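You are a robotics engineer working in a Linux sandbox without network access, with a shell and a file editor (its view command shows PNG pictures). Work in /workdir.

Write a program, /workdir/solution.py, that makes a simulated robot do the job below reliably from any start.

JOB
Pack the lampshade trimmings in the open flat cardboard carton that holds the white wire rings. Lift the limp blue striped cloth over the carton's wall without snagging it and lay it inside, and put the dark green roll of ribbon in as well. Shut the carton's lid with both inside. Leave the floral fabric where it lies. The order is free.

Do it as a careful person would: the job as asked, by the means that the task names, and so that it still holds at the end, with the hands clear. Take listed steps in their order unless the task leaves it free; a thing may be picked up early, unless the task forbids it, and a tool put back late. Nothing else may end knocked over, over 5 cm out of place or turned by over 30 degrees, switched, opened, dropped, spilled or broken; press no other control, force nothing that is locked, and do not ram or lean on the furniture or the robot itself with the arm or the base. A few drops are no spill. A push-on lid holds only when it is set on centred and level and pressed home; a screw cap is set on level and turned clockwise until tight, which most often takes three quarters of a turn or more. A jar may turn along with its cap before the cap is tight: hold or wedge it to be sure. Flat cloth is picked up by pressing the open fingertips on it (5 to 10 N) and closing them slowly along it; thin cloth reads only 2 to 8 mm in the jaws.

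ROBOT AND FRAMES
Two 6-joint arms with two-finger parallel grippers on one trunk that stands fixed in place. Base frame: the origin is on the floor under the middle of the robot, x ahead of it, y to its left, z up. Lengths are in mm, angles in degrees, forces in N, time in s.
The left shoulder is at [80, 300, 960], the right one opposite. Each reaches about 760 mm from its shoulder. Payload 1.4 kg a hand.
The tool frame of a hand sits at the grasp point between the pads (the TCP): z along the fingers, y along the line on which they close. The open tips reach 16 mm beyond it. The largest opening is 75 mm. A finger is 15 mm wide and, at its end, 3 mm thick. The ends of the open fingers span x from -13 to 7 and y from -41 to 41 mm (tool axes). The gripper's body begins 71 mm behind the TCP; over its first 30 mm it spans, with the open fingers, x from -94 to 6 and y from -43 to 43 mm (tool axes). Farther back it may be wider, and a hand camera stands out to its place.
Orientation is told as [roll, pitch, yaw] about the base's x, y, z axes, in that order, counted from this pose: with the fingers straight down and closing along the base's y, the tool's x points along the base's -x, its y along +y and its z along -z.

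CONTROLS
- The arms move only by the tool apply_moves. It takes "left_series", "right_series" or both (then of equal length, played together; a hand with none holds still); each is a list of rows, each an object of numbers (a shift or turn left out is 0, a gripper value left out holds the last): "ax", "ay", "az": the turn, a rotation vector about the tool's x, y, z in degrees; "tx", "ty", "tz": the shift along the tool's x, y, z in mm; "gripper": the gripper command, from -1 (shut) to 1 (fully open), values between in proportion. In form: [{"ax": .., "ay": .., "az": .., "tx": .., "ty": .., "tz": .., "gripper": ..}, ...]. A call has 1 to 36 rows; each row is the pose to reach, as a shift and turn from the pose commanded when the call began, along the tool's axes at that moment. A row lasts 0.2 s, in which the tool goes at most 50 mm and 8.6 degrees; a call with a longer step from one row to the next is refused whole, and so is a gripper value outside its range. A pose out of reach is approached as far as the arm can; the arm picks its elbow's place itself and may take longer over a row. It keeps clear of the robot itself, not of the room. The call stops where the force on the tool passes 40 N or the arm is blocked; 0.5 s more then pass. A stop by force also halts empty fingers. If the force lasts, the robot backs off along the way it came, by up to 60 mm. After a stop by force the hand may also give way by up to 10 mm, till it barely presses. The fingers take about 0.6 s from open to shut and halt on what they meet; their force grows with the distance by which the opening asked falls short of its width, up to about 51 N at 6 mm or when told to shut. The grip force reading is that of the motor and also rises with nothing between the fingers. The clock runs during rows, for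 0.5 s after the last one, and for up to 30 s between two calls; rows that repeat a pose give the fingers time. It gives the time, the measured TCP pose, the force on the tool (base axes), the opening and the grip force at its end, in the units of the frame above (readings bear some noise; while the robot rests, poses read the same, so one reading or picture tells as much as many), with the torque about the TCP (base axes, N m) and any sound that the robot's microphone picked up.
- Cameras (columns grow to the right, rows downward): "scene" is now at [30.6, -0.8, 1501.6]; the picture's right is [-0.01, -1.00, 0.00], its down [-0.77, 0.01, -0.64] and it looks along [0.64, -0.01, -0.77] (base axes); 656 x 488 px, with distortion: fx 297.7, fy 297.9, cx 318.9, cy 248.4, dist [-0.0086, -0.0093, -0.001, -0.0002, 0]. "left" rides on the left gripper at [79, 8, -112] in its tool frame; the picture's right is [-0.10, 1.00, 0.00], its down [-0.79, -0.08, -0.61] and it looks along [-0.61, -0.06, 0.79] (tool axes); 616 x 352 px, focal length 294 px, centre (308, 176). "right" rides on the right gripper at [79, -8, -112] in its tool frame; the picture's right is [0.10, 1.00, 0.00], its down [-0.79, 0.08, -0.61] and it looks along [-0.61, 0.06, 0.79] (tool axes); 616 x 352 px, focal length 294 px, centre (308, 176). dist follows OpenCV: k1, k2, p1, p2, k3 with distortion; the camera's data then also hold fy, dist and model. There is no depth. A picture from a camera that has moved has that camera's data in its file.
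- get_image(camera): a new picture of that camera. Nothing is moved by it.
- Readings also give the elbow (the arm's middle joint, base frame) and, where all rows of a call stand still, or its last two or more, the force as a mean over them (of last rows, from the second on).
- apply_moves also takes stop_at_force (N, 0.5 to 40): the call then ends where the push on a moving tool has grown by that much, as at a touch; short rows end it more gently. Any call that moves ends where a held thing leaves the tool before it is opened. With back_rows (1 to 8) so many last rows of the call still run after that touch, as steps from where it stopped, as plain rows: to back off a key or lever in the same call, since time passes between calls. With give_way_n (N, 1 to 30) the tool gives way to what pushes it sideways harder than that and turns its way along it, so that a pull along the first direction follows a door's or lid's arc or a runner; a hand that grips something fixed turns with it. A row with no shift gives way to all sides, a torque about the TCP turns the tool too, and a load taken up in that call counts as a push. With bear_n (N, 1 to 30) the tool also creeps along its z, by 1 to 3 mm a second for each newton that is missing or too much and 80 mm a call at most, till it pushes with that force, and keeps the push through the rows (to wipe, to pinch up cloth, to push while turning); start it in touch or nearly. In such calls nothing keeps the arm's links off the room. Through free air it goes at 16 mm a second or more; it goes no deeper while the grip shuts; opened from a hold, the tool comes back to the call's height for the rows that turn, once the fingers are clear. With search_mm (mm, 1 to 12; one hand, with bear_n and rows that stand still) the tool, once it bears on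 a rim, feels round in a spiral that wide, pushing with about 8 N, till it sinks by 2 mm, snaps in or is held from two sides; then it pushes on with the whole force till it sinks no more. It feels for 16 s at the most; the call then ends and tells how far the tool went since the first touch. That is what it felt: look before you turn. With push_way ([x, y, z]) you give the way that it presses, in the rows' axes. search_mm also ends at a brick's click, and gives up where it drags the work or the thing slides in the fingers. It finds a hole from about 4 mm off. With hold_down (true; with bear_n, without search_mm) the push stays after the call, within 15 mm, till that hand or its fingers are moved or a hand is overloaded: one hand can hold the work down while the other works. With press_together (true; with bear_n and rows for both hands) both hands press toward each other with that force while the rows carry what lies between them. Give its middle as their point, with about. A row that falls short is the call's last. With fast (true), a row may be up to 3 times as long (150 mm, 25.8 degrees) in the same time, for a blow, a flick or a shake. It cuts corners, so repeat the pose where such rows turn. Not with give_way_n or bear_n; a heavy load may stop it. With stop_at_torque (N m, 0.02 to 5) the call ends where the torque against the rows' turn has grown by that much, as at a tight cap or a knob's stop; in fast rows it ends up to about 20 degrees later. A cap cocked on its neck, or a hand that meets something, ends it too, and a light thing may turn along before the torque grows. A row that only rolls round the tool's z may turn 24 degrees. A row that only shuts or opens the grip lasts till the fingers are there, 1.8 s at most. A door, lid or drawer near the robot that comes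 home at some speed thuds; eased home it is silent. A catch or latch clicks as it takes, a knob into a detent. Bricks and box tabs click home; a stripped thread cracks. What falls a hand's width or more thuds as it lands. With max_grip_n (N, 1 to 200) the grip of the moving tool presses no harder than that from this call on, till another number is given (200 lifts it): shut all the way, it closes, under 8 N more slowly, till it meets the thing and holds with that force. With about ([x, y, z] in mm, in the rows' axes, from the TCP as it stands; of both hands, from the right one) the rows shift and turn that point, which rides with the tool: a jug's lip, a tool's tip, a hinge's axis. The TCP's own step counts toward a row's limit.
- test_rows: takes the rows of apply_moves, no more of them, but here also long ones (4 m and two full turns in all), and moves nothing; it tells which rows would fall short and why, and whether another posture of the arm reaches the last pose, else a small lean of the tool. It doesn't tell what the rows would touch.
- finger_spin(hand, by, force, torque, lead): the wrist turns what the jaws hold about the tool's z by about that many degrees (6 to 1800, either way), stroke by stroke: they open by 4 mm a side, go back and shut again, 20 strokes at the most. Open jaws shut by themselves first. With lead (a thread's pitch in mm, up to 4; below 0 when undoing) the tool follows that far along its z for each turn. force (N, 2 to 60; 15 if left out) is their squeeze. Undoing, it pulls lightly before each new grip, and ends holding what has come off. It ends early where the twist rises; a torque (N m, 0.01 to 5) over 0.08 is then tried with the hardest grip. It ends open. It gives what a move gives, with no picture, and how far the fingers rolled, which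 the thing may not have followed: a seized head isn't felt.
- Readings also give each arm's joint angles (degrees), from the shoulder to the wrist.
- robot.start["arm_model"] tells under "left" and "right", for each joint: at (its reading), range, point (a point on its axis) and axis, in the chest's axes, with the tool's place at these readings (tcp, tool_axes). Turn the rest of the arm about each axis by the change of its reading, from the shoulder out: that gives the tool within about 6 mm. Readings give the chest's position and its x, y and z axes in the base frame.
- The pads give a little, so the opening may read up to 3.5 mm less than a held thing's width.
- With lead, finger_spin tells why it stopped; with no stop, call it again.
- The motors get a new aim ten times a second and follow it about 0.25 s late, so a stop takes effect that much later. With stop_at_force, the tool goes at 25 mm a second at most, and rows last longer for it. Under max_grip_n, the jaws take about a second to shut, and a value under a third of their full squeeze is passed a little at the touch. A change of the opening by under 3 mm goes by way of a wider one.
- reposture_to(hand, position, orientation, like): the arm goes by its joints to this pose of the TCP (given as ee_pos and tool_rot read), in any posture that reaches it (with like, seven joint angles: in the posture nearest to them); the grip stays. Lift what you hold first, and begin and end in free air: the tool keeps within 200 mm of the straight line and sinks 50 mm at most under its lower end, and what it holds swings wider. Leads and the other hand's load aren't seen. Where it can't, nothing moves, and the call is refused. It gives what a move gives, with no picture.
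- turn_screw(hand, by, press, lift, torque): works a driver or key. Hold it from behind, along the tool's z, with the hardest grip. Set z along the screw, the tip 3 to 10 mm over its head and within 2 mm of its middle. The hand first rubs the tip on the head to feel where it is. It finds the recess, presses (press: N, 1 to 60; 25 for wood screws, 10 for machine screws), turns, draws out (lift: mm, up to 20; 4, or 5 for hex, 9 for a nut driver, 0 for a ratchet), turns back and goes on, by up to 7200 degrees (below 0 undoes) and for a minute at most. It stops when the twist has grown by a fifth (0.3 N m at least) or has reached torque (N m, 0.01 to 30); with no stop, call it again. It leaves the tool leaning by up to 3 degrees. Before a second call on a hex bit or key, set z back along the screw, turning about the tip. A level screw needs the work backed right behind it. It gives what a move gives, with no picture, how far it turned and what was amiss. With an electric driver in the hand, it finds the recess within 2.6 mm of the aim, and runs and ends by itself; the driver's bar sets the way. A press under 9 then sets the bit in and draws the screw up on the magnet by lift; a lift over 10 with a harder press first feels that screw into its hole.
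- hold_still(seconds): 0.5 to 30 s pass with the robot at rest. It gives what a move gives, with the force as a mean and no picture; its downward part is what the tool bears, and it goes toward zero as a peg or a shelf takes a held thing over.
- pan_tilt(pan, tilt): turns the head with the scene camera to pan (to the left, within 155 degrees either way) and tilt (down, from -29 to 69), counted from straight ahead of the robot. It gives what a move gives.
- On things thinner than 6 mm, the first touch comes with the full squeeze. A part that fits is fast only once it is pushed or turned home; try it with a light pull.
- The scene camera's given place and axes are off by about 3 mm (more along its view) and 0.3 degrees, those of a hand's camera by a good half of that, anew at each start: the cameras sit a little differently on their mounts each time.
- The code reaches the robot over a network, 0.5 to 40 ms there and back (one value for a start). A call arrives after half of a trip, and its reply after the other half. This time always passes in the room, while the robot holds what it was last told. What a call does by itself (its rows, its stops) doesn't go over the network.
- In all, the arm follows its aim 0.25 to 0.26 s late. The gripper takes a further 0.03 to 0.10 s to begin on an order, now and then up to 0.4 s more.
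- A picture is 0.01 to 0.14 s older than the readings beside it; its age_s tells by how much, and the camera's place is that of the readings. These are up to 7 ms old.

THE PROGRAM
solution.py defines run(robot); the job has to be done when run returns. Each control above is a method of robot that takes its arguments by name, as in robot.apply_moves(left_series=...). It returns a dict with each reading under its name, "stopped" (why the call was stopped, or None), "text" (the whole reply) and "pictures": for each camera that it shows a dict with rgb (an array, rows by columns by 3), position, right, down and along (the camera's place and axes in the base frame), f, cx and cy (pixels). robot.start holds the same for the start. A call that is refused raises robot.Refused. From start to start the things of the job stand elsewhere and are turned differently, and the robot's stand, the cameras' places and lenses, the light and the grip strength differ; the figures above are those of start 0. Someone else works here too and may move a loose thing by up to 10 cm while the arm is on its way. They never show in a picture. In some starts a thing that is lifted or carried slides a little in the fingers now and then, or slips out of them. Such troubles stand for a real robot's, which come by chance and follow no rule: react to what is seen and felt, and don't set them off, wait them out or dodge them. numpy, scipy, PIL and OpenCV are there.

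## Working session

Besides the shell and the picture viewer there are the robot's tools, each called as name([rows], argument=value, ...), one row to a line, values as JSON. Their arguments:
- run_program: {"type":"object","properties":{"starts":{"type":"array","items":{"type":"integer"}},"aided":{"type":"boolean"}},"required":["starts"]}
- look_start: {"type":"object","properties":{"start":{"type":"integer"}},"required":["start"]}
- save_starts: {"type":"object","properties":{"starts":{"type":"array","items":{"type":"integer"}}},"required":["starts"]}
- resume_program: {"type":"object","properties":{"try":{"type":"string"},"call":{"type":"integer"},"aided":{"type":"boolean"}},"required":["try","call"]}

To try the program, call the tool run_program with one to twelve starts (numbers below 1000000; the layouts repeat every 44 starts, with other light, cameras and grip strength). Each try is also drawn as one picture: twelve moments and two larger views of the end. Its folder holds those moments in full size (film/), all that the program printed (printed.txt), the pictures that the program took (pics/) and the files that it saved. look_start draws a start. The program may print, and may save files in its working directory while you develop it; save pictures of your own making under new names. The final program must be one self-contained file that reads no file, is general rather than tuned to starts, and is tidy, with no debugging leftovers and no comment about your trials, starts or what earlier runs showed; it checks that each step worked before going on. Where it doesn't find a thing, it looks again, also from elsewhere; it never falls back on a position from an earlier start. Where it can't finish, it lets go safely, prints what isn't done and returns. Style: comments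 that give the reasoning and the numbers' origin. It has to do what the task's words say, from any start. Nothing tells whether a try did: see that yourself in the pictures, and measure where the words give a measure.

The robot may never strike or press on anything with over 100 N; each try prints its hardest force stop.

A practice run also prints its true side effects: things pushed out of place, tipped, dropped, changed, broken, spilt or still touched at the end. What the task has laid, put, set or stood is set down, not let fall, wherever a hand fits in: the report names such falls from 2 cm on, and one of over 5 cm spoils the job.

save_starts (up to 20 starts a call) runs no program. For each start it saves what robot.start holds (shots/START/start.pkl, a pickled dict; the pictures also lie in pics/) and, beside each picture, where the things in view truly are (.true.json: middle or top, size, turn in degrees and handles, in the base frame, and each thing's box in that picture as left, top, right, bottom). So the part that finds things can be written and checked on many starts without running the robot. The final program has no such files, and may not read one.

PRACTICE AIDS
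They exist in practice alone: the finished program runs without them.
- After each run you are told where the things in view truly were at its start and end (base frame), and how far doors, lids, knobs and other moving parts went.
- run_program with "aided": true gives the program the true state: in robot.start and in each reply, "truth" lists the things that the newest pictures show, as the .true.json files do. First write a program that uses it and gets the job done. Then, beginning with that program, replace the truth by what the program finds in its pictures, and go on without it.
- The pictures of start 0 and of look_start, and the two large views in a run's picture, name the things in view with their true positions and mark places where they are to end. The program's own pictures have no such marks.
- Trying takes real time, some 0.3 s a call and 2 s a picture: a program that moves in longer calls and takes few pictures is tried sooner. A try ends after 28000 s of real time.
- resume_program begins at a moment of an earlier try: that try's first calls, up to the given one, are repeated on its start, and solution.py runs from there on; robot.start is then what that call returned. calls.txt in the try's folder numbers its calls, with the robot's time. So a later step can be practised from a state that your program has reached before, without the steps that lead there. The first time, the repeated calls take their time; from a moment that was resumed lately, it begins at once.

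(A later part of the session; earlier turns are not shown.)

run_program(starts=[48,71,79,83,76,50,64], aided=true)

```text
start 48: the program ran to its end; ended at 178 s after 117 calls; force stops 0; side effects: none; picture: runs/010_start48/film.png
truly, at the start (base frame, mm): ribbon roll middle [269.0, 154.0, 786.0], turned -34.0 degrees; ring carton middle [624.0, 49.0, 798.0], turned 44.0 degrees; striped rag middle [448.0, 240.0, 788.0], its own corners [[392.0, 222.0, 773.0], [399.0, 195.0, 798.0], [507.0, 151.0, 782.0], [405.0, 251.0, 782.0]], 27% lying open; ring carton lid middle [504.0, 173.0, 972.0], turned to 105.1 degrees (shut 0.0, open 120.0); wool pressing mat middle [311.0, 382.0, 766.0], turned -45.0 degrees; iron rest middle [530.0, 403.0, 779.0], turned 135.0 degrees; floral fabric piece middle [215.0, 422.0, 773.0], its own corners [[-8.0, 447.0, 772.0], [243.0, 221.0, 772.0], [416.0, 392.0, 780.0], [168.0, 617.0, 772.0]], 100% lying open; iron dial middle [734.0, 227.0, 807.0], turned to 0.0 degrees (shut 0.0, open 240.0); wire ring middle [628.0, 57.0, 768.0], turned -94.0 degrees; wire ring middle [622.0, 43.0, 765.0], turned -136.0 degrees; craft iron middle [723.0, 240.0, 817.0], turned 132.0 degrees; small spray bottle trigger middle [637.0, 649.0, 940.0], turned to -0.0 degrees (shut 0.0, open 20.0); small spray bottle middle [665.0, 636.0, 872.0], turned -25.0 degrees
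truly, at the end (base frame, mm): ribbon roll middle [575.0, 58.0, 777.0], turned 140.0 degrees; ring carton middle [624.0, 49.0, 798.0], turned 44.0 degrees; striped rag middle [448.0, 240.0, 788.0], its own corners [[392.0, 222.0, 773.0], [399.0, 195.0, 798.0], [507.0, 151.0, 782.0], [405.0, 251.0, 782.0]], 27% lying open; ring carton lid middle [504.0, 173.0, 972.0], turned to 105.1 degrees (shut 0.0, open 120.0); floral fabric piece middle [215.0, 422.0, 773.0], its own corners [[-8.0, 447.0, 772.0], [243.0, 221.0, 772.0], [416.0, 392.0, 780.0], [168.0, 617.0, 772.0]], 100% lying open; wool pressing mat middle [311.0, 382.0, 766.0], turned -45.0 degrees; iron rest middle [530.0, 403.0, 779.0], turned 135.0 degrees; small spray bottle trigger middle [637.0, 649.0, 940.0], turned to -0.0 degrees (shut 0.0, open 20.0)
truly, parts that move: ring carton lid turns from 0 (shut) to 120 (open) degrees: 105.1 at the start, 105.1 to 105.1 on the way, 105.1 at the end; iron dial turns from 0 (shut) to 240 (open) degrees: 0 at the start, 0 to 0 on the way, 0 at the end; small spray bottle trigger turns from 0 (shut) to 20 (open) degrees: -0 at the start, -0 to -0 on the way, -0 at the end
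Trying again: stopped in row 12 (right hand): the held thing left the tool; the commanded pose is now the measured one
Trying again: the cloth is no longer where it was
Trying again: the cloth is no longer where it was
Trying again: the cloth is no longer where it was
Trying again: the cloth is no longer where it was
Trying again: the cloth is no longer where it was
Trying again: the cloth is no longer where it was
Trying again: the cloth is no longer where it was
Trying again: the cloth is no longer where it was
Not done: lay the striped cloth in, shut the lid

start 71: the program ran to its end; ended at 157 s after 74 calls; force stops 0; side effects: none; picture: runs/010_start71/film.png
truly, at the start (base frame, mm): ribbon roll middle [235.0, 106.0, 786.0], turned 28.0 degrees; ring carton middle [552.0, -57.0, 798.0], turned 29.0 degrees; striped rag middle [413.0, 204.0, 788.0], its own corners [[357.0, 187.0, 773.0], [364.0, 160.0, 798.0], [472.0, 116.0, 782.0], [369.0, 216.0, 782.0]], 27% lying open; ring carton lid middle [469.0, 94.0, 972.0], turned to 105.1 degrees (shut 0.0, open 120.0); iron rest middle [495.0, 368.0, 779.0], turned 135.0 degrees; wool pressing mat middle [276.0, 347.0, 766.0], turned -45.0 degrees; floral fabric piece middle [180.0, 387.0, 773.0], its own corners [[-43.0, 411.0, 772.0], [207.0, 186.0, 772.0], [381.0, 357.0, 780.0], [133.0, 581.0, 772.0]], 100% lying open; iron dial middle [699.0, 192.0, 807.0], turned to 0.0 degrees (shut 0.0, open 240.0); craft iron middle [688.0, 204.0, 817.0], turned 132.0 degrees; wire ring middle [548.0, -62.0, 765.0], turned -151.0 degrees; wire ring middle [558.0, -50.0, 768.0], turned -109.0 degrees; small spray bottle middle [629.0, 601.0, 872.0], turned -25.0 degrees
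truly, at the end (base frame, mm): ring carton middle [554.0, -57.0, 798.0], turned 29.0 degrees; striped rag middle [523.0, -46.0, 781.0], its own corners [[515.0, -92.0, 764.0], [553.0, -96.0, 772.0], [602.0, -10.0, 764.0], [501.0, -98.0, 764.0]], 24% lying open; ring carton lid middle [557.0, -61.0, 838.0], turned to -0.0 degrees (shut 0.0, open 120.0); floral fabric piece middle [180.0, 387.0, 773.0], its own corners [[-43.0, 411.0, 772.0], [208.0, 186.0, 772.0], [381.0, 357.0, 780.0], [133.0, 581.0, 772.0]], 100% lying open; wool pressing mat middle [276.0, 347.0, 766.0], turned -45.0 degrees; iron rest middle [495.0, 368.0, 779.0], turned 135.0 degrees; small spray bottle trigger middle [602.0, 614.0, 940.0], turned to -0.0 degrees (shut 0.0, open 20.0); small spray bottle middle [629.0, 601.0, 872.0], turned -25.0 degrees
truly, parts that move: ring carton lid turns from 0 (shut) to 120 (open) degrees: 105.1 at the start, -0 to 105.1 on the way, -0 at the end; iron dial turns from 0 (shut) to 240 (open) degrees: 0 at the start, 0 to 0 on the way, 0 at the end; small spray bottle trigger turns from 0 (shut) to 20 (open) degrees: -0 at the start, -0 to -0 on the way, -0 at the end
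The roll and the cloth are in the carton, and its lid is shut.

start 79: the program ran to its end; ended at 291 s after 131 calls; force stops 0; side effects: none; picture: runs/010_start79/film.png
truly, at the start (base frame, mm): ribbon roll middle [395.0, 8.0, 786.0], turned -55.0 degrees; ring carton middle [583.0, -148.0, 798.0], turned 36.0 degrees; striped rag middle [483.0, 134.0, 788.0], its own corners [[428.0, 116.0, 773.0], [434.0, 89.0, 798.0], [543.0, 45.0, 782.0], [440.0, 145.0, 782.0]], 27% lying open; ring carton lid middle [480.0, -9.0, 972.0], turned to 105.1 degrees (shut 0.0, open 120.0); wool pressing mat middle [346.0, 276.0, 766.0], turned -45.0 degrees; floral fabric piece middle [250.0, 316.0, 773.0], its own corners [[28.0, 341.0, 772.0], [278.0, 115.0, 772.0], [451.0, 286.0, 780.0], [203.0, 511.0, 772.0]], 100% lying open; iron rest middle [566.0, 297.0, 779.0], turned 135.0 degrees; wire ring middle [579.0, -154.0, 765.0], turned -144.0 degrees; wire ring middle [588.0, -141.0, 768.0], turned -102.0 degrees; small spray bottle middle [700.0, 530.0, 872.0], turned -25.0 degrees; iron dial middle [770.0, 121.0, 807.0], turned to 0.0 degrees (shut 0.0, open 240.0); craft iron middle [759.0, 133.0, 817.0], turned 132.0 degrees
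truly, at the end (base frame, mm): ring carton middle [584.0, -148.0, 798.0], turned 37.0 degrees; striped rag middle [607.0, -146.0, 783.0], its own corners [[605.0, -144.0, 764.0], [566.0, -191.0, 764.0], [625.0, -160.0, 764.0], [576.0, -147.0, 764.0]], 21% lying open; ring carton lid middle [587.0, -153.0, 838.0], turned to -0.0 degrees (shut 0.0, open 120.0); floral fabric piece middle [250.0, 316.0, 773.0], its own corners [[28.0, 341.0, 772.0], [278.0, 115.0, 772.0], [451.0, 286.0, 780.0], [203.0, 511.0, 772.0]], 100% lying open; wool pressing mat middle [346.0, 276.0, 766.0], turned -45.0 degrees; stiffener bottle middle [-1.0, 624.0, 844.0], turned -70.0 degrees; iron rest middle [566.0, 297.0, 779.0], turned 135.0 degrees; small spray bottle trigger middle [672.0, 543.0, 940.0], turned to -0.0 degrees (shut 0.0, open 20.0)
truly, parts that move: ring carton lid turns from 0 (shut) to 120 (open) degrees: 105.1 at the start, -0 to 105.1 on the way, -0 at the end; iron dial turns from 0 (shut) to 240 (open) degrees: 0 at the start, 0 to 0 on the way, 0 at the end; small spray bottle trigger turns from 0 (shut) to 20 (open) degrees: -0 at the start, -0 to -0 on the way, -0 at the end
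Trying again: the roll is no longer where it was
Trying again: the roll is no longer where it was
Trying again: the roll is no longer where it was
Trying again: the roll is no longer where it was
Trying again: the roll is no longer where it was
Trying again: the cloth is no longer where it was
The roll and the cloth are in the carton, and its lid is shut.

start 83: the program ran to its end; ended at 143 s after 71 calls; force stops 0; side effects: none; picture: runs/010_start83/film.png
truly, at the start (base frame, mm): ribbon roll middle [434.0, -51.0, 786.0], turned -31.0 degrees; ring carton middle [624.0, -247.0, 798.0], turned 139.0 degrees; striped rag middle [554.0, 63.0, 788.0], its own corners [[498.0, 45.0, 773.0], [505.0, 19.0, 798.0], [613.0, -26.0, 782.0], [511.0, 75.0, 782.0]], 27% lying open; ring carton lid middle [511.0, -379.0, 972.0], turned to 105.1 degrees (shut 0.0, open 120.0); floral fabric piece middle [321.0, 246.0, 773.0], its own corners [[98.0, 270.0, 772.0], [349.0, 44.0, 772.0], [522.0, 215.0, 780.0], [274.0, 440.0, 772.0]], 100% lying open; wool pressing mat middle [417.0, 205.0, 766.0], turned -45.0 degrees; wire ring middle [615.0, -244.0, 768.0], turned 1.0 degrees; iron rest middle [636.0, 226.0, 779.0], turned 135.0 degrees; wire ring middle [630.0, -250.0, 765.0], turned -41.0 degrees; small spray bottle trigger middle [743.0, 473.0, 940.0], turned to -0.0 degrees (shut 0.0, open 20.0); small spray bottle middle [771.0, 460.0, 872.0], turned -25.0 degrees
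truly, at the end (base frame, mm): ring carton middle [624.0, -247.0, 798.0], turned 139.0 degrees; striped rag middle [652.0, -254.0, 781.0], its own corners [[619.0, -296.0, 764.0], [638.0, -312.0, 802.0], [678.0, -315.0, 764.0], [612.0, -264.0, 772.0]], 20% lying open; ring carton lid middle [628.0, -243.0, 838.0], turned to -0.0 degrees (shut 0.0, open 120.0); floral fabric piece middle [321.0, 246.0, 773.0], its own corners [[98.0, 270.0, 772.0], [349.0, 44.0, 772.0], [522.0, 215.0, 780.0], [274.0, 440.0, 772.0]], 100% lying open; glue nozzle middle [11.0, 576.0, 886.0], turned -67.0 degrees; spare glue bottle middle [11.0, 576.0, 818.0], turned -67.0 degrees; wool pressing mat middle [417.0, 205.0, 766.0], turned -45.0 degrees
truly, parts that move: ring carton lid turns from 0 (shut) to 120 (open) degrees: 105.1 at the start, -0 to 105.2 on the way, -0 at the end; small spray bottle trigger turns from 0 (shut) to 20 (open) degrees: -0 at the start, -0 to -0 on the way, -0 at the end; iron dial turns from 0 (shut) to 240 (open) degrees: 0 at the start, 0 to 0 on the way, 0 at the end
The roll and the cloth are in the carton, and its lid is shut.

start 76: the program ran to its end; ended at 148 s after 75 calls; force stops 0; side effects: none; picture: runs/010_start76/film.png
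truly, at the start (base frame, mm): ribbon roll middle [346.0, 35.0, 786.0], turned -77.0 degrees; ring carton middle [590.0, -144.0, 798.0], turned 122.0 degrees; striped rag middle [483.0, 134.0, 788.0], its own corners [[428.0, 116.0, 773.0], [434.0, 89.0, 798.0], [543.0, 45.0, 782.0], [440.0, 145.0, 782.0]], 27% lying open; ring carton lid middle [444.0, -235.0, 972.0], turned to 105.1 degrees (shut 0.0, open 120.0); wool pressing mat middle [346.0, 276.0, 766.0], turned -45.0 degrees; floral fabric piece middle [250.0, 316.0, 773.0], its own corners [[28.0, 341.0, 772.0], [278.0, 115.0, 772.0], [451.0, 286.0, 780.0], [203.0, 511.0, 772.0]], 100% lying open; iron rest middle [566.0, 297.0, 779.0], turned 135.0 degrees; small spray bottle trigger middle [672.0, 543.0, 940.0], turned to -0.0 degrees (shut 0.0, open 20.0); small spray bottle middle [700.0, 530.0, 872.0], turned -25.0 degrees; wire ring middle [583.0, -138.0, 768.0], turned -16.0 degrees; wire ring middle [595.0, -147.0, 765.0], turned -58.0 degrees; iron dial middle [769.0, 121.0, 807.0], turned to 0.0 degrees (shut 0.0, open 240.0); craft iron middle [758.0, 133.0, 817.0], turned 132.0 degrees
truly, at the end (base frame, mm): ribbon roll middle [546.0, -127.0, 777.0], turned -85.0 degrees; ring carton middle [593.0, -143.0, 798.0], turned 122.0 degrees; striped rag middle [623.0, -141.0, 780.0], its own corners [[640.0, -74.0, 764.0], [600.0, -81.0, 782.0], [559.0, -151.0, 804.0], [644.0, -93.0, 779.0]], 26% lying open; ring carton lid middle [597.0, -140.0, 838.0], turned to -0.0 degrees (shut 0.0, open 120.0); floral fabric piece middle [250.0, 316.0, 773.0], its own corners [[28.0, 341.0, 772.0], [278.0, 115.0, 772.0], [451.0, 286.0, 780.0], [203.0, 511.0, 772.0]], 100% lying open; wool pressing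 mat middle [346.0, 276.0, 766.0], turned -45.0 degrees; stiffener bottle middle [-1.0, 624.0, 844.0], turned -70.0 degrees; iron rest middle [566.0, 297.0, 779.0], turned 135.0 degrees; small spray bottle trigger middle [672.0, 543.0, 940.0], turned to -0.0 degrees (shut 0.0, open 20.0); wire ring middle [586.0, -137.0, 768.0], turned -16.0 degrees; wire ring middle [598.0, -146.0, 765.0], turned -58.0 degrees
truly, parts that move: ring carton lid turns from 0 (shut) to 120 (open) degrees: 105.1 at the start, 0 to 105.2 on the way, -0 at the end; small spray bottle trigger turns from 0 (shut) to 20 (open) degrees: -0 at the start, -0 to -0 on the way, -0 at the end; iron dial turns from 0 (shut) to 240 (open) degrees: 0 at the start, 0 to 0 on the way, 0 at the end
The roll and the cloth are in the carton, and its lid is shut.

start 50: the program ran to its end; ended at 157 s after 78 calls; force stops 0; side effects: none; picture: runs/010_start50/film.png
truly, at the start (base frame, mm): ribbon roll middle [349.0, 209.0, 786.0], turned -173.0 degrees; ring carton middle [657.0, 112.0, 798.0], turned 128.0 degrees; striped rag middle [483.0, 346.0, 788.0], its own corners [[428.0, 328.0, 773.0], [434.0, 301.0, 798.0], [543.0, 257.0, 782.0], [440.0, 358.0, 782.0]], 27% lying open; ring carton lid middle [521.0, 6.0, 972.0], turned to 105.1 degrees (shut 0.0, open 120.0); wool pressing mat middle [346.0, 488.0, 766.0], turned -45.0 degrees; iron rest middle [566.0, 509.0, 779.0], turned 135.0 degrees; floral fabric piece middle [250.0, 528.0, 773.0], its own corners [[28.0, 553.0, 772.0], [278.0, 327.0, 772.0], [451.0, 498.0, 780.0], [203.0, 723.0, 772.0]], 100% lying open; wire ring middle [649.0, 117.0, 768.0], turned -10.0 degrees; wire ring middle [662.0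, 109.0, 765.0], turned -52.0 degrees; iron dial middle [770.0, 334.0, 807.0], turned to 0.0 degrees (shut 0.0, open 240.0); craft iron middle [758.0, 346.0, 817.0], turned 132.0 degrees
truly, at the end (base frame, mm): ribbon roll middle [603.0, 141.0, 779.0], turned 153.0 degrees; ring carton middle [657.0, 112.0, 798.0], turned 128.0 degrees; striped rag middle [675.0, 96.0, 784.0], its own corners [[679.0, 131.0, 764.0], [615.0, 121.0, 794.0], [597.0, 77.0, 771.0], [686.0, 145.0, 784.0]], 27% lying open; ring carton lid middle [661.0, 116.0, 838.0], turned to -0.0 degrees (shut 0.0, open 120.0); floral fabric piece middle [250.0, 528.0, 773.0], its own corners [[28.0, 553.0, 772.0], [278.0, 327.0, 772.0], [451.0, 498.0, 780.0], [203.0, 723.0, 772.0]], 100% lying open; wool pressing mat middle [346.0, 488.0, 766.0], turned -45.0 degrees; iron rest middle [566.0, 509.0, 779.0], turned 135.0 degrees
truly, parts that move: ring carton lid turns from 0 (shut) to 120 (open) degrees: 105.1 at the start, -0 to 105.1 on the way, -0 at the end; iron dial turns from 0 (shut) to 240 (open) degrees: 0 at the start, 0 to 0 on the way, 0 at the end
The roll and the cloth are in the carton, and its lid is shut.

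start 64: the program ran to its end; ended at 166 s after 100 calls; force stops 0; side effects: none; picture: runs/010_start64/film.png
truly, at the start (base frame, mm): ribbon roll middle [408.0, -19.0, 786.0], turned 136.0 degrees; ring carton middle [628.0, -222.0, 798.0], turned -46.0 degrees; striped rag middle [554.0, 63.0, 788.0], its own corners [[498.0, 45.0, 773.0], [505.0, 19.0, 798.0], [613.0, -26.0, 782.0], [511.0, 75.0, 782.0]], 27% lying open; ring carton lid middle [753.0, -103.0, 972.0], turned to 105.1 degrees (shut 0.0, open 120.0); floral fabric piece middle [321.0, 246.0, 773.0], its own corners [[98.0, 270.0, 772.0], [349.0, 44.0, 772.0], [522.0, 215.0, 780.0], [274.0, 440.0, 772.0]], 100% lying open; wool pressing mat middle [417.0, 205.0, 766.0], turned -45.0 degrees; wire ring middle [622.0, -219.0, 765.0], turned 133.0 degrees; iron rest middle [636.0, 226.0, 779.0], turned 135.0 degrees; wire ring middle [636.0, -226.0, 768.0], turned 175.0 degrees; small spray bottle trigger middle [743.0, 473.0, 940.0], turned to -0.0 degrees (shut 0.0, open 20.0); small spray bottle middle [771.0, 460.0, 872.0], turned -25.0 degrees
truly, at the end (base frame, mm): ribbon roll middle [560.0, -256.0, 782.0], turned 124.0 degrees; ring carton middle [628.0, -222.0, 798.0], turned -46.0 degrees; striped rag middle [554.0, 63.0, 788.0], its own corners [[498.0, 45.0, 773.0], [505.0, 19.0, 798.0], [613.0, -26.0, 782.0], [511.0, 75.0, 782.0]], 27% lying open; ring carton lid middle [753.0, -103.0, 972.0], turned to 105.1 degrees (shut 0.0, open 120.0); floral fabric piece middle [321.0, 246.0, 773.0], its own corners [[98.0, 270.0, 772.0], [349.0, 44.0, 772.0], [522.0, 215.0, 780.0], [274.0, 440.0, 772.0]], 100% lying open; wool pressing mat middle [417.0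, 205.0, 766.0], turned -45.0 degrees; wire ring middle [622.0, -219.0, 765.0], turned 133.0 degrees
truly, parts that move: ring carton lid turns from 0 (shut) to 120 (open) degrees: 105.1 at the start, 105.1 to 105.1 on the way, 105.1 at the end; small spray bottle trigger turns from 0 (shut) to 20 (open) degrees: -0 at the start, -0 to -0 on the way, -0 at the end; iron dial turns from 0 (shut) to 240 (open) degrees: 0 at the start, 0 to 0 on the way, 0 at the end
Trying again: the roll is no longer where it was
Trying again: the cloth is no longer where it was
Trying again: the cloth is no longer where it was
Trying again: the cloth is no longer where it was
Trying again: the cloth is no longer where it was
Trying again: the cloth is no longer where it was
Trying again: the cloth is no longer where it was
Trying again: the cloth is no longer where it was
Trying again: the cloth is no longer where it was
Not done: lay the striped cloth in, shut the lid
```

```bash
cd /workdir && wc -l src/*.py dev/harness.py && cat src/a_head.py src/c_see.py
```

```text
   65 src/a_head.py
  124 src/b_arm.py
  310 src/c_see.py
  283 src/d_plan.py
   93 src/e_move.py
  335 src/f_job.py
   55 dev/harness.py
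 1265 total
"""Pack the ribbon roll and the striped cloth into the ring carton and shut its lid.

The head camera finds the table, the carton, the roll and the cloth; the hand cameras aim each
grip. A model of the arms, made of spheres, chooses the hand, its poses and its way round the open
lid. Lengths are in mm and angles in degrees, in the robot's base frame.
"""
from contextlib import suppress
from dataclasses import dataclass, replace
from itertools import cycle

import cv2
import numpy as np
from scipy.spatial.transform import Rotation, Slerp

# Heights and sizes of the things, as measured on them.
TABLE_Z = 760.0
MAT_Z = 772.0                    # the wool mat is 12 mm thick
CLOTH_Z = 792.0                  # the mean height of the crumpled cloth's surface
FLOOR_Z = 763.0                  # inside the carton, on 3 mm card
RIM_Z = 837.0
HALF_X, HALF_Y = 125.0, 135.0    # the carton along its hinge and across it
LID_LENGTH = 272.0
LID_OPEN = 105.0                 # where the crease holds the open lid; refined from the picture
ROLL_RADIUS, ROLL_HEIGHT, CORE_RADIUS = 31.5, 29.0, 12.0

UP = np.array([0.0, 0.0, 1.0])
FINGERS_DOWN = np.diag([-1.0, 1.0, -1.0])    # the tool's axes (columns) at roll = pitch = yaw = 0
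SIDE = {"left": 1.0, "right": -1.0}


def unit(v):
    return v / np.linalg.norm(v, axis=-1, keepdims=True)


def dot(a, b):
    return (a * b).sum(-1)


def vectors(x, y, z):
    return np.stack(np.broadcast_arrays(x, y, z), -1).astype(float)


def grid(*ticks):
    return np.stack(np.meshgrid(*ticks, indexing="ij"), -1).reshape(-1, len(ticks)).astype(float)


def turn(axis, angle):
    """Rotation matrices about the base's axis 0, 1 or 2, for one angle or an array of them."""
    a = np.radians(angle)
    i, j = (axis + 1) % 3, (axis + 2) % 3
    m = np.zeros(np.shape(a) + (3, 3))
    m[..., axis, axis] = 1
    m[..., i, i] = m[..., j, j] = np.cos(a)
    m[..., j, i], m[..., i, j] = np.sin(a), -np.sin(a)
    return m


def attitude(heading, lean, roll=0.0):
    """Tool axes with the fingers leaning from straight down toward a heading, then rolled.

    Without roll the two fingertips are level with each other.
    """
    return turn(2, heading) @ turn(1, -lean) @ turn(2, roll) @ FINGERS_DOWN


# ---------------------------------------------------------------- seeing

class View:
    """A picture with its camera; `free` marks the pixels that the robot itself does not cover."""

    def __init__(self, picture):
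        self.rgb = np.asarray(picture["rgb"], np.float32)
        self.eye = np.asarray(picture["position"], float)
        self.axes = np.array([picture["right"], picture["down"], picture["along"]], float)
        self.focal = np.array([picture["f"], picture.get("fy", picture["f"])])
        self.centre = np.array([picture["cx"], picture["cy"]])
        self.dist = picture.get("dist", np.zeros(5))
        self.free = np.ones(self.rgb.shape[:2], np.float32)

    def cover(self, corners):
        """Mark a convex part of the robot, unless it is beside or behind the camera."""
        if (unit(corners - self.eye) @ self.axes[2] > 0.2).all():
            outline = cv2.convexHull(self.project(corners).round().astype(np.int32))
            cv2.fillConvexPoly(self.free, outline, 0)

    def cover_sphere(self, centre, radius):
        sight = unit(centre - self.eye)
        side = unit(np.cross(sight, self.axes[1]))
        self.cover(centre + circle(radius, 12) @ [side, np.cross(sight, side)])

    def project(self, points):
        local = (points - self.eye) @ self.axes.T
        x, y = np.moveaxis(local[..., :2] / np.maximum(local[..., 2:], 1), -1, 0)
        k1, k2, p1, p2, k3 = self.dist
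        r2 = np.minimum(x * x + y * y, 3)    # beyond the picture's corners the polynomial folds back
        gain = 1 + r2 * (k1 + r2 * (k2 + r2 * k3))
        bent = np.stack([x * gain + 2 * p1 * x * y + p2 * (r2 + 2 * x * x),
                         y * gain + 2 * p2 * x * y + p1 * (r2 + 2 * y * y)], -1)
        return self.centre + self.focal * bent

    def on_level(self, points, z):
        """Where the lines of sight through points cross the height z."""
        return self.eye + (points - self.eye) * (z - self.eye[2]) / (points[..., 2:] - self.eye[2])

    def from_above(self, middle, reach, step):
        """The level square round `middle` as seen from above: places, log colours and where seen.

        In log colours, differences between channels are hues that hold in light and in shade; the
        12 added keeps the grain of dark pixels from counting as colour.
        """
        ticks = np.arange(-reach, reach + step / 2, step)
        places = middle + vectors(ticks[:, None], ticks, 0)
        pixels = self.project(places).astype(np.float32)
        colours = np.log(cv2.remap(self.rgb, pixels, None, cv2.INTER_LINEAR) + 12)
        return places, colours, cv2.remap(self.free, pixels, None, cv2.INTER_LINEAR) > 0.99


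def circle(radius, count):
    a = np.arange(count) * 2 * np.pi / count
    return radius * np.stack([np.cos(a), np.sin(a)], -1)


def blur(image, sigma):
    return cv2.GaussianBlur(image.astype(np.float32), (0, 0), sigma)


def morph(mask, operation, radius):
    disc = cv2.getStructuringElement(cv2.MORPH_ELLIPSE, (2 * radius + 1,) * 2)
    return cv2.morphologyEx(mask.astype(np.uint8), operation, disc) > 0


def without_cast(colours, seen):
    """Log colours in which the grey mat is grey, whatever the camera and the light.

    In red and in blue the mat falls short of green by 0.06 and 0.11, give or take 0.1. The floral
    fabric is nearly as grey but a little redder, hence the shares off the median.
    """
    red, green, blue = np.moveaxis(blur(colours, 1), -1, 0)
    grey = seen & (np.abs(red - green + 0.06) < 0.14) & (np.abs(blue - green + 0.11) < 0.12) & (green > 4.4)
    if grey.sum() < 200:
        return colours + [0.06, 0, 0.11]
    return colours - [np.percentile((red - green)[grey], 40), 0, np.percentile((blue - green)[grey], 60)]


def is_tablecloth(red, blue):
    """Blue exceeds red by over 1.4 on it, by 0.6 on the roll and by 0.4 on the cloth's stripes."""
    return blue - red > 1.05


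def is_mat(red, green, blue):
    """Shade from the lamp leaves the bluer daylight, which adds up to 0.15."""
    return (np.abs(blue - red - 0.05) < 0.13) & (np.abs(blue - green) < 0.07) & (green > 4.2)


def find_table(view):
    """The table's sides as outward directions, and how far its cloth is seen to go in each."""
    places, colours, seen = view.from_above(vectors(550, 100, TABLE_Z), 700, 4)
    red, green, blue = np.moveaxis(blur(without_cast(colours, seen), 1), -1, 0)
    tablecloth = morph(seen & is_tablecloth(red, blue), cv2.MORPH_OPEN, 2)
    mat = morph(seen & is_mat(red, green, blue), cv2.MORPH_OPEN, 3)
    border = places[morph(mat, cv2.MORPH_GRADIENT, 1) & morph(tablecloth, cv2.MORPH_DILATE, 6)]
    if len(border) < 50:
        return None

    # The mat lies square on the table. Seen along its sides, its border piles up in a few bins.
    def piling(yaw):
        bins = ((border @ turn(2, yaw))[:, :2] / 6 + 1000).astype(int)
        return sum((np.bincount(b) ** 2).sum() for b in bins.T)

    sides = turn(2, max(range(90), key=piling) + np.arange(0, 360, 90))[..., 0]
    return sides, np.percentile(places[tablecloth] @ sides.T, 99.8, axis=0)


EDGE_BINS = 16


def edge_maps(view, sigma):
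    """For each direction in the picture: how clearly (0 to 1) an edge or a line runs that way."""
    colours = blur(np.log(view.rgb + 12), 0.7)
    gx, gy = (cv2.Scharr(colours, -1, *d, scale=1 / 32) for d in ((1, 0), (0, 1)))
    xx, xy, yy = (blur(dot(a, b), 1.0) for a, b in ((gx, gx), (gx, gy), (gy, gy)))
    maps = []
    for c, s in circle(1, 2 * EDGE_BINS)[:EDGE_BINS]:
        along = np.sqrt(np.abs(c * c * xx + 2 * c * s * xy + s * s * yy))
        across = np.sqrt(np.abs(s * s * xx - 2 * c * s * xy + c * c * yy))
        clear = np.maximum(across - 1.5 * along, 0)
        # Saturating lets the faint rim count nearly as much as the bright window. Patterned
        # surfaces reach up to 0.25 by chance; what the robot hides counts neither way.
        maps.append(blur((clear / (clear + 0.03) - 0.25) * view.free, sigma))
    return np.array(maps)


def carton_edges(lid, spacing):
    """Points along the carton's edges in its own axes, and the bit of edge each one stands for."""
    corners = np.array([[-1, 1], [-1, -1], [1, -1], [1, 1]]) * [HALF_X, HALF_Y]
    rim, base = vectors(*corners.T, RIM_Z), vectors(*corners.T, TABLE_Z)
    top = on_lid(np.array([-HALF_X, HALF_X]), LID_LENGTH, lid)
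    edges = [(rim[0], top[0]), (top[0], top[1]), (top[1], rim[3])] if lid > 10 else []
    for i in range(4):
        edges += [(rim[i - 1], rim[i]), (base[i - 1], base[i]), (base[i], rim[i])]
    points, bits = [], []
    for a, b in edges:
        n = round(np.linalg.norm(b - a) / spacing)
        points += [a + (k + 0.5) / n * (b - a) for k in range(n)]
        bits += [(b - a) / n] * n
    return np.array(points), np.array(bits)


def hidden_by_carton(points, eye, lid):
    """Whether a wall or the lid stands between points and the eye (all in the carton's axes)."""
    def through(p, e, axis, level, low, high):
        with np.errstate(divide="ignore", invalid="ignore"):
            share = (level - p[..., axis]) / (e[..., axis] - p[..., axis])
            hit = (share > 0.004) & (share < 1)    # a face does not hide its own edges
            for k in {0, 1, 2} - {axis}:
                at = p[..., k] + share * (e[..., k] - p[..., k])
                hit &= (at > low[k]) & (at < high[k])
        return hit

    hinge, tilt = vectors(0, HALF_Y, RIM_Z), turn(0, -lid)
    hidden = through((points - hinge) @ tilt, (eye - hinge) @ tilt, 2, 0, (-HALF_X, -LID_LENGTH), (HALF_X, 0))
    for axis, level in ((0, -HALF_X), (0, HALF_X), (1, -HALF_Y), (1, HALF_Y)):
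        hidden |= through(points, eye, axis, level, (-HALF_X, -HALF_Y, TABLE_Z), (HALF_X, HALF_Y, RIM_Z))
    return hidden


def look_up(view, image, points, poses):
    """An image's values at points of the carton for each pose (x, y, yaw); 0 beyond its borders."""
    pixels = view.project(points @ turn(2, -poses[:, 2]) + vectors(poses[:, :1], poses[:, 1:2], 0))
    within = np.clip(pixels, 0, np.array(image.shape[::-1]) - 1)
    column, row = np.moveaxis(within.round().astype(int), -1, 0)
    return image[row, column] * (within == pixels).all(-1), pixels, row, column


def edge_support(view, maps, poses, lid, spacing):
    """For each pose of the carton: the edge evidence along its outline, and the pixels in view."""
    points, bits = carton_edges(lid, spacing)
    free, pixels, row, column = look_up(view, view.free, points, poses)
    run = look_up(view, view.free, points + bits, poses)[1] - pixels
    direction = np.round(np.arctan2(run[..., 1], run[..., 0]) / np.pi * EDGE_BINS).astype(int) % EDGE_BINS
    eyes = (view.eye - vectors(poses[:, :1], poses[:, 1:2], 0)) @ turn(2, poses[:, 2])
    length = np.linalg.norm(run, axis=-1) * free * ~hidden_by_carton(points, eyes, lid)
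    return dot(maps[direction, row, column], length), length.sum(1)


def carton_faces(lid):
    """Points spread over the carton's box and lid, in its own axes."""
    return np.vstack([grid((-100, 100), (-110, 110), (TABLE_Z + 15, RIM_Z)),
                      on_lid(*grid((-100, 0, 100), (80, 160, 245)).T, lid)])


def fit_carton(view, poses, lid, last=None):
    """The carton that fits best near one of the poses and near that lid angle, or None.

    In full view the outline is some 900 pixels long, with a mean evidence of about 0.4. The mat has
    straight edges too, so a fit loses all its worth where half of it shows mat or tablecloth. To
    count as moved from where it was `last` seen, the carton has to fit a fifth better elsewhere.
    """
    wide, sharp = edge_maps(view, 2.5), edge_maps(view, 0.8)
    red, green, blue = np.moveaxis(blur(without_cast(np.log(view.rgb + 12), view.free > 0), 1.5), -1, 0)
    not_card = blur((is_tablecloth(red, blue) | is_mat(red, green, blue)) * view.free, 3)

    def rate(maps, poses, angle, spacing):
        evidence, length = edge_support(view, maps, poses, angle, spacing)
        foreign = look_up(view, not_card, carton_faces(angle), poses)[0].mean(1)
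        if last:
            evidence = evidence * np.where(last.is_near(poses), 1, 0.83)
        return np.maximum(evidence, 0) * (1 - 2 * foreign) - 0.5 * abs(angle - lid), length

    rough = np.concatenate([rate(wide, part, lid, 35)[0] for part in np.array_split(poses, len(poses) // 2000 + 1)])
    nudges, fits = grid(*[(0, -2, -1, 1, 2)] * 3), []
    for _ in range(6):
        pose, angle = poses[rough.argmax()], lid
        rough[(np.abs(poses - pose) < [35, 35, 12]).all(-1)] = -np.inf
        for maps, step in ((wide, 4), (wide, 0), (sharp, 2), (sharp, 1), (sharp, 1)):
            # 0.4 degrees move a wall's end by 1 mm. The round without a step tries all lid angles.
            trials = pose + (nudges * step * [1, 1, 0.4] if step else nudges[:1])
            angles = angle + step * np.array([0, -0.5, 0.5]) if step else np.arange(0, 121, 2.5)
            rating = np.array([rate(maps, trials, a, 12) for a in angles])
            i, j = np.unravel_index(rating[:, 0].argmax(), rating[:, 0].shape)
            pose, angle = trials[j], angles[i]
        fits.append((*rating[i, :, j], Carton(*pose, angle)))
    evidence, length, carton = max(fits, key=lambda fit: fit[0])
    return carton if length > 350 and evidence > 0.2 * length else None


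def carton_places(table):
    """Poses (x, y, yaw) to try. The carton may hide the table's end, and so lie beyond what is seen."""
    sides, distances = table
    poses = grid(np.arange(PLATE_X + HALF_X, 900, 16), range(-500, 500, 16), range(0, 360, 6))
    return poses[(poses[:, :2] @ sides[:, :2].T < distances + 120).all(1)]


def find_roll(view, middle, reach):
    """The middle of the roll's top face near `middle`, on that level, or None.

    All the way round it shows a dark hole, a white core and green ribbon. The tablecloth's flowers
    look much the same, but their ground is bluer than green by 0.15 or more.
    """
    step = 1.0 if reach < 200 else 2.0
    places, colours, seen = view.from_above(middle, reach, step)
    colours = without_cast(colours, seen)
    sharp_red = blur(colours[..., 0], 1 / step)
    red, green, blue = np.moveaxis(blur(colours, 2.5 / step), -1, 0)
    ribbon = np.minimum(green - red, 6 * (green - blue + 0.1)) * seen

    def shifted(image, offset):
        move = np.float32([[1, 0, -offset[0] / step], [0, 1, -offset[1] / step]])
        return cv2.warpAffine(image, move, image.shape[::-1], borderMode=cv2.BORDER_REPLICATE)

    likeness, contrast = [], 0
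    for ray in circle(1, 16):
        core, wound = shifted(sharp_red, CORE_RADIUS * ray), (CORE_RADIUS + ROLL_RADIUS) / 2 * ray
        likeness.append(np.minimum.reduce([core - red, core - shifted(red, wound), shifted(ribbon, wound)]))
        contrast = contrast + core
    likeness = np.sort(likeness, 0)[4]    # a quarter of it may be hidden
    if likeness.max() < 0.15:
        return None
    best = places[np.unravel_index(likeness.argmax(), seen.shape)]
    near = np.linalg.norm(places - best, axis=-1) < 6
    return places[near][contrast[near].argmax()]


def find_cloth(view, middle, reach):
    """The places near `middle`, on that level, that the striped cloth covers, or None."""
    places, colours, seen = view.from_above(middle, reach, 2)
    red, green, blue = np.moveaxis(blur(without_cast(colours, seen), 0.8), -1, 0)
    # White flowers and glare on the tablecloth blur into the same pale blue, so keep off it.
    tablecloth = morph(morph(is_tablecloth(red, blue), cv2.MORPH_OPEN, 2), cv2.MORPH_DILATE, 5)
    stripes = seen & ~tablecloth & (blue - red > 0.2) & (blue - green > 0.04) & (green > 3.9)
    patches = morph(morph(stripes, cv2.MORPH_CLOSE, 4), cv2.MORPH_OPEN, 3)
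    pattern = np.minimum(np.abs(red - blur(red, 3)), 0.15) * morph(patches, cv2.MORPH_ERODE, 5)
    _, labels = cv2.connectedComponents(patches.astype(np.uint8))
    weights = np.bincount(labels.ravel(), pattern.ravel())
    return places[labels == weights.argmax()] if weights.max() > 15 else None


def judge_cloth(view, carton, places):
    """From find_cloth's places: where to pinch the cloth, and whether all of it is in the carton.

    Whatever is inside is seen through the rim, so its lines of sight cross the rim's height within
    the walls (known to 8 mm). A pinch near the middle keeps the hang short; the fingers need 50 mm
    beside a wall.
    """
    if places is None:
        return None, False
    middle = places.mean(0)
    inside = (np.percentile(carton.depth_inside(view.on_level(places, RIM_Z)), 2) > -8
              and carton.depth_inside(middle) > 35)
    costs = np.linalg.norm(places - middle, axis=1) + 5 * np.maximum(50 - np.abs(carton.depth_inside(places)), 0)
    return places[costs.argmin()], inside


def find_hang(view, grip):
    """How far the cloth seems to hang below the grip. Folds toward the camera add up to 70 mm."""
    places = find_cloth(view, grip - 80 * UP, 220)
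    if places is None:
        return 0.0
    ahead, sights = (grip - view.eye) * [1, 1, 0], places - view.eye
    return grip[2] - view.eye[2] - (sights[:, 2] * (ahead @ ahead) / (sights @ ahead)).min()


def find_bare_mat(view, beside):
    """Places near `beside`, 35 mm apart, where the mat is bare for 60 mm all round."""
    places, colours, seen = view.from_above(vectors(*beside[:2], MAT_Z), 300, 5)
    red, green, blue = np.moveaxis(blur(without_cast(colours, seen), 1), -1, 0)
    mat = seen & is_mat(red, green, blue)
    room = 5 * cv2.distanceTransform(np.pad(mat, 1).astype(np.uint8), cv2.DIST_L2, 5)[1:-1, 1:-1]
    spots = []
    while room.max() >= 60:
        spots.append(places[np.unravel_index(room.argmax(), room.shape)])
        room[np.linalg.norm(places - spots[-1], axis=-1) < 35] = 0
    return np.array(spots).reshape(-1, 3)
```

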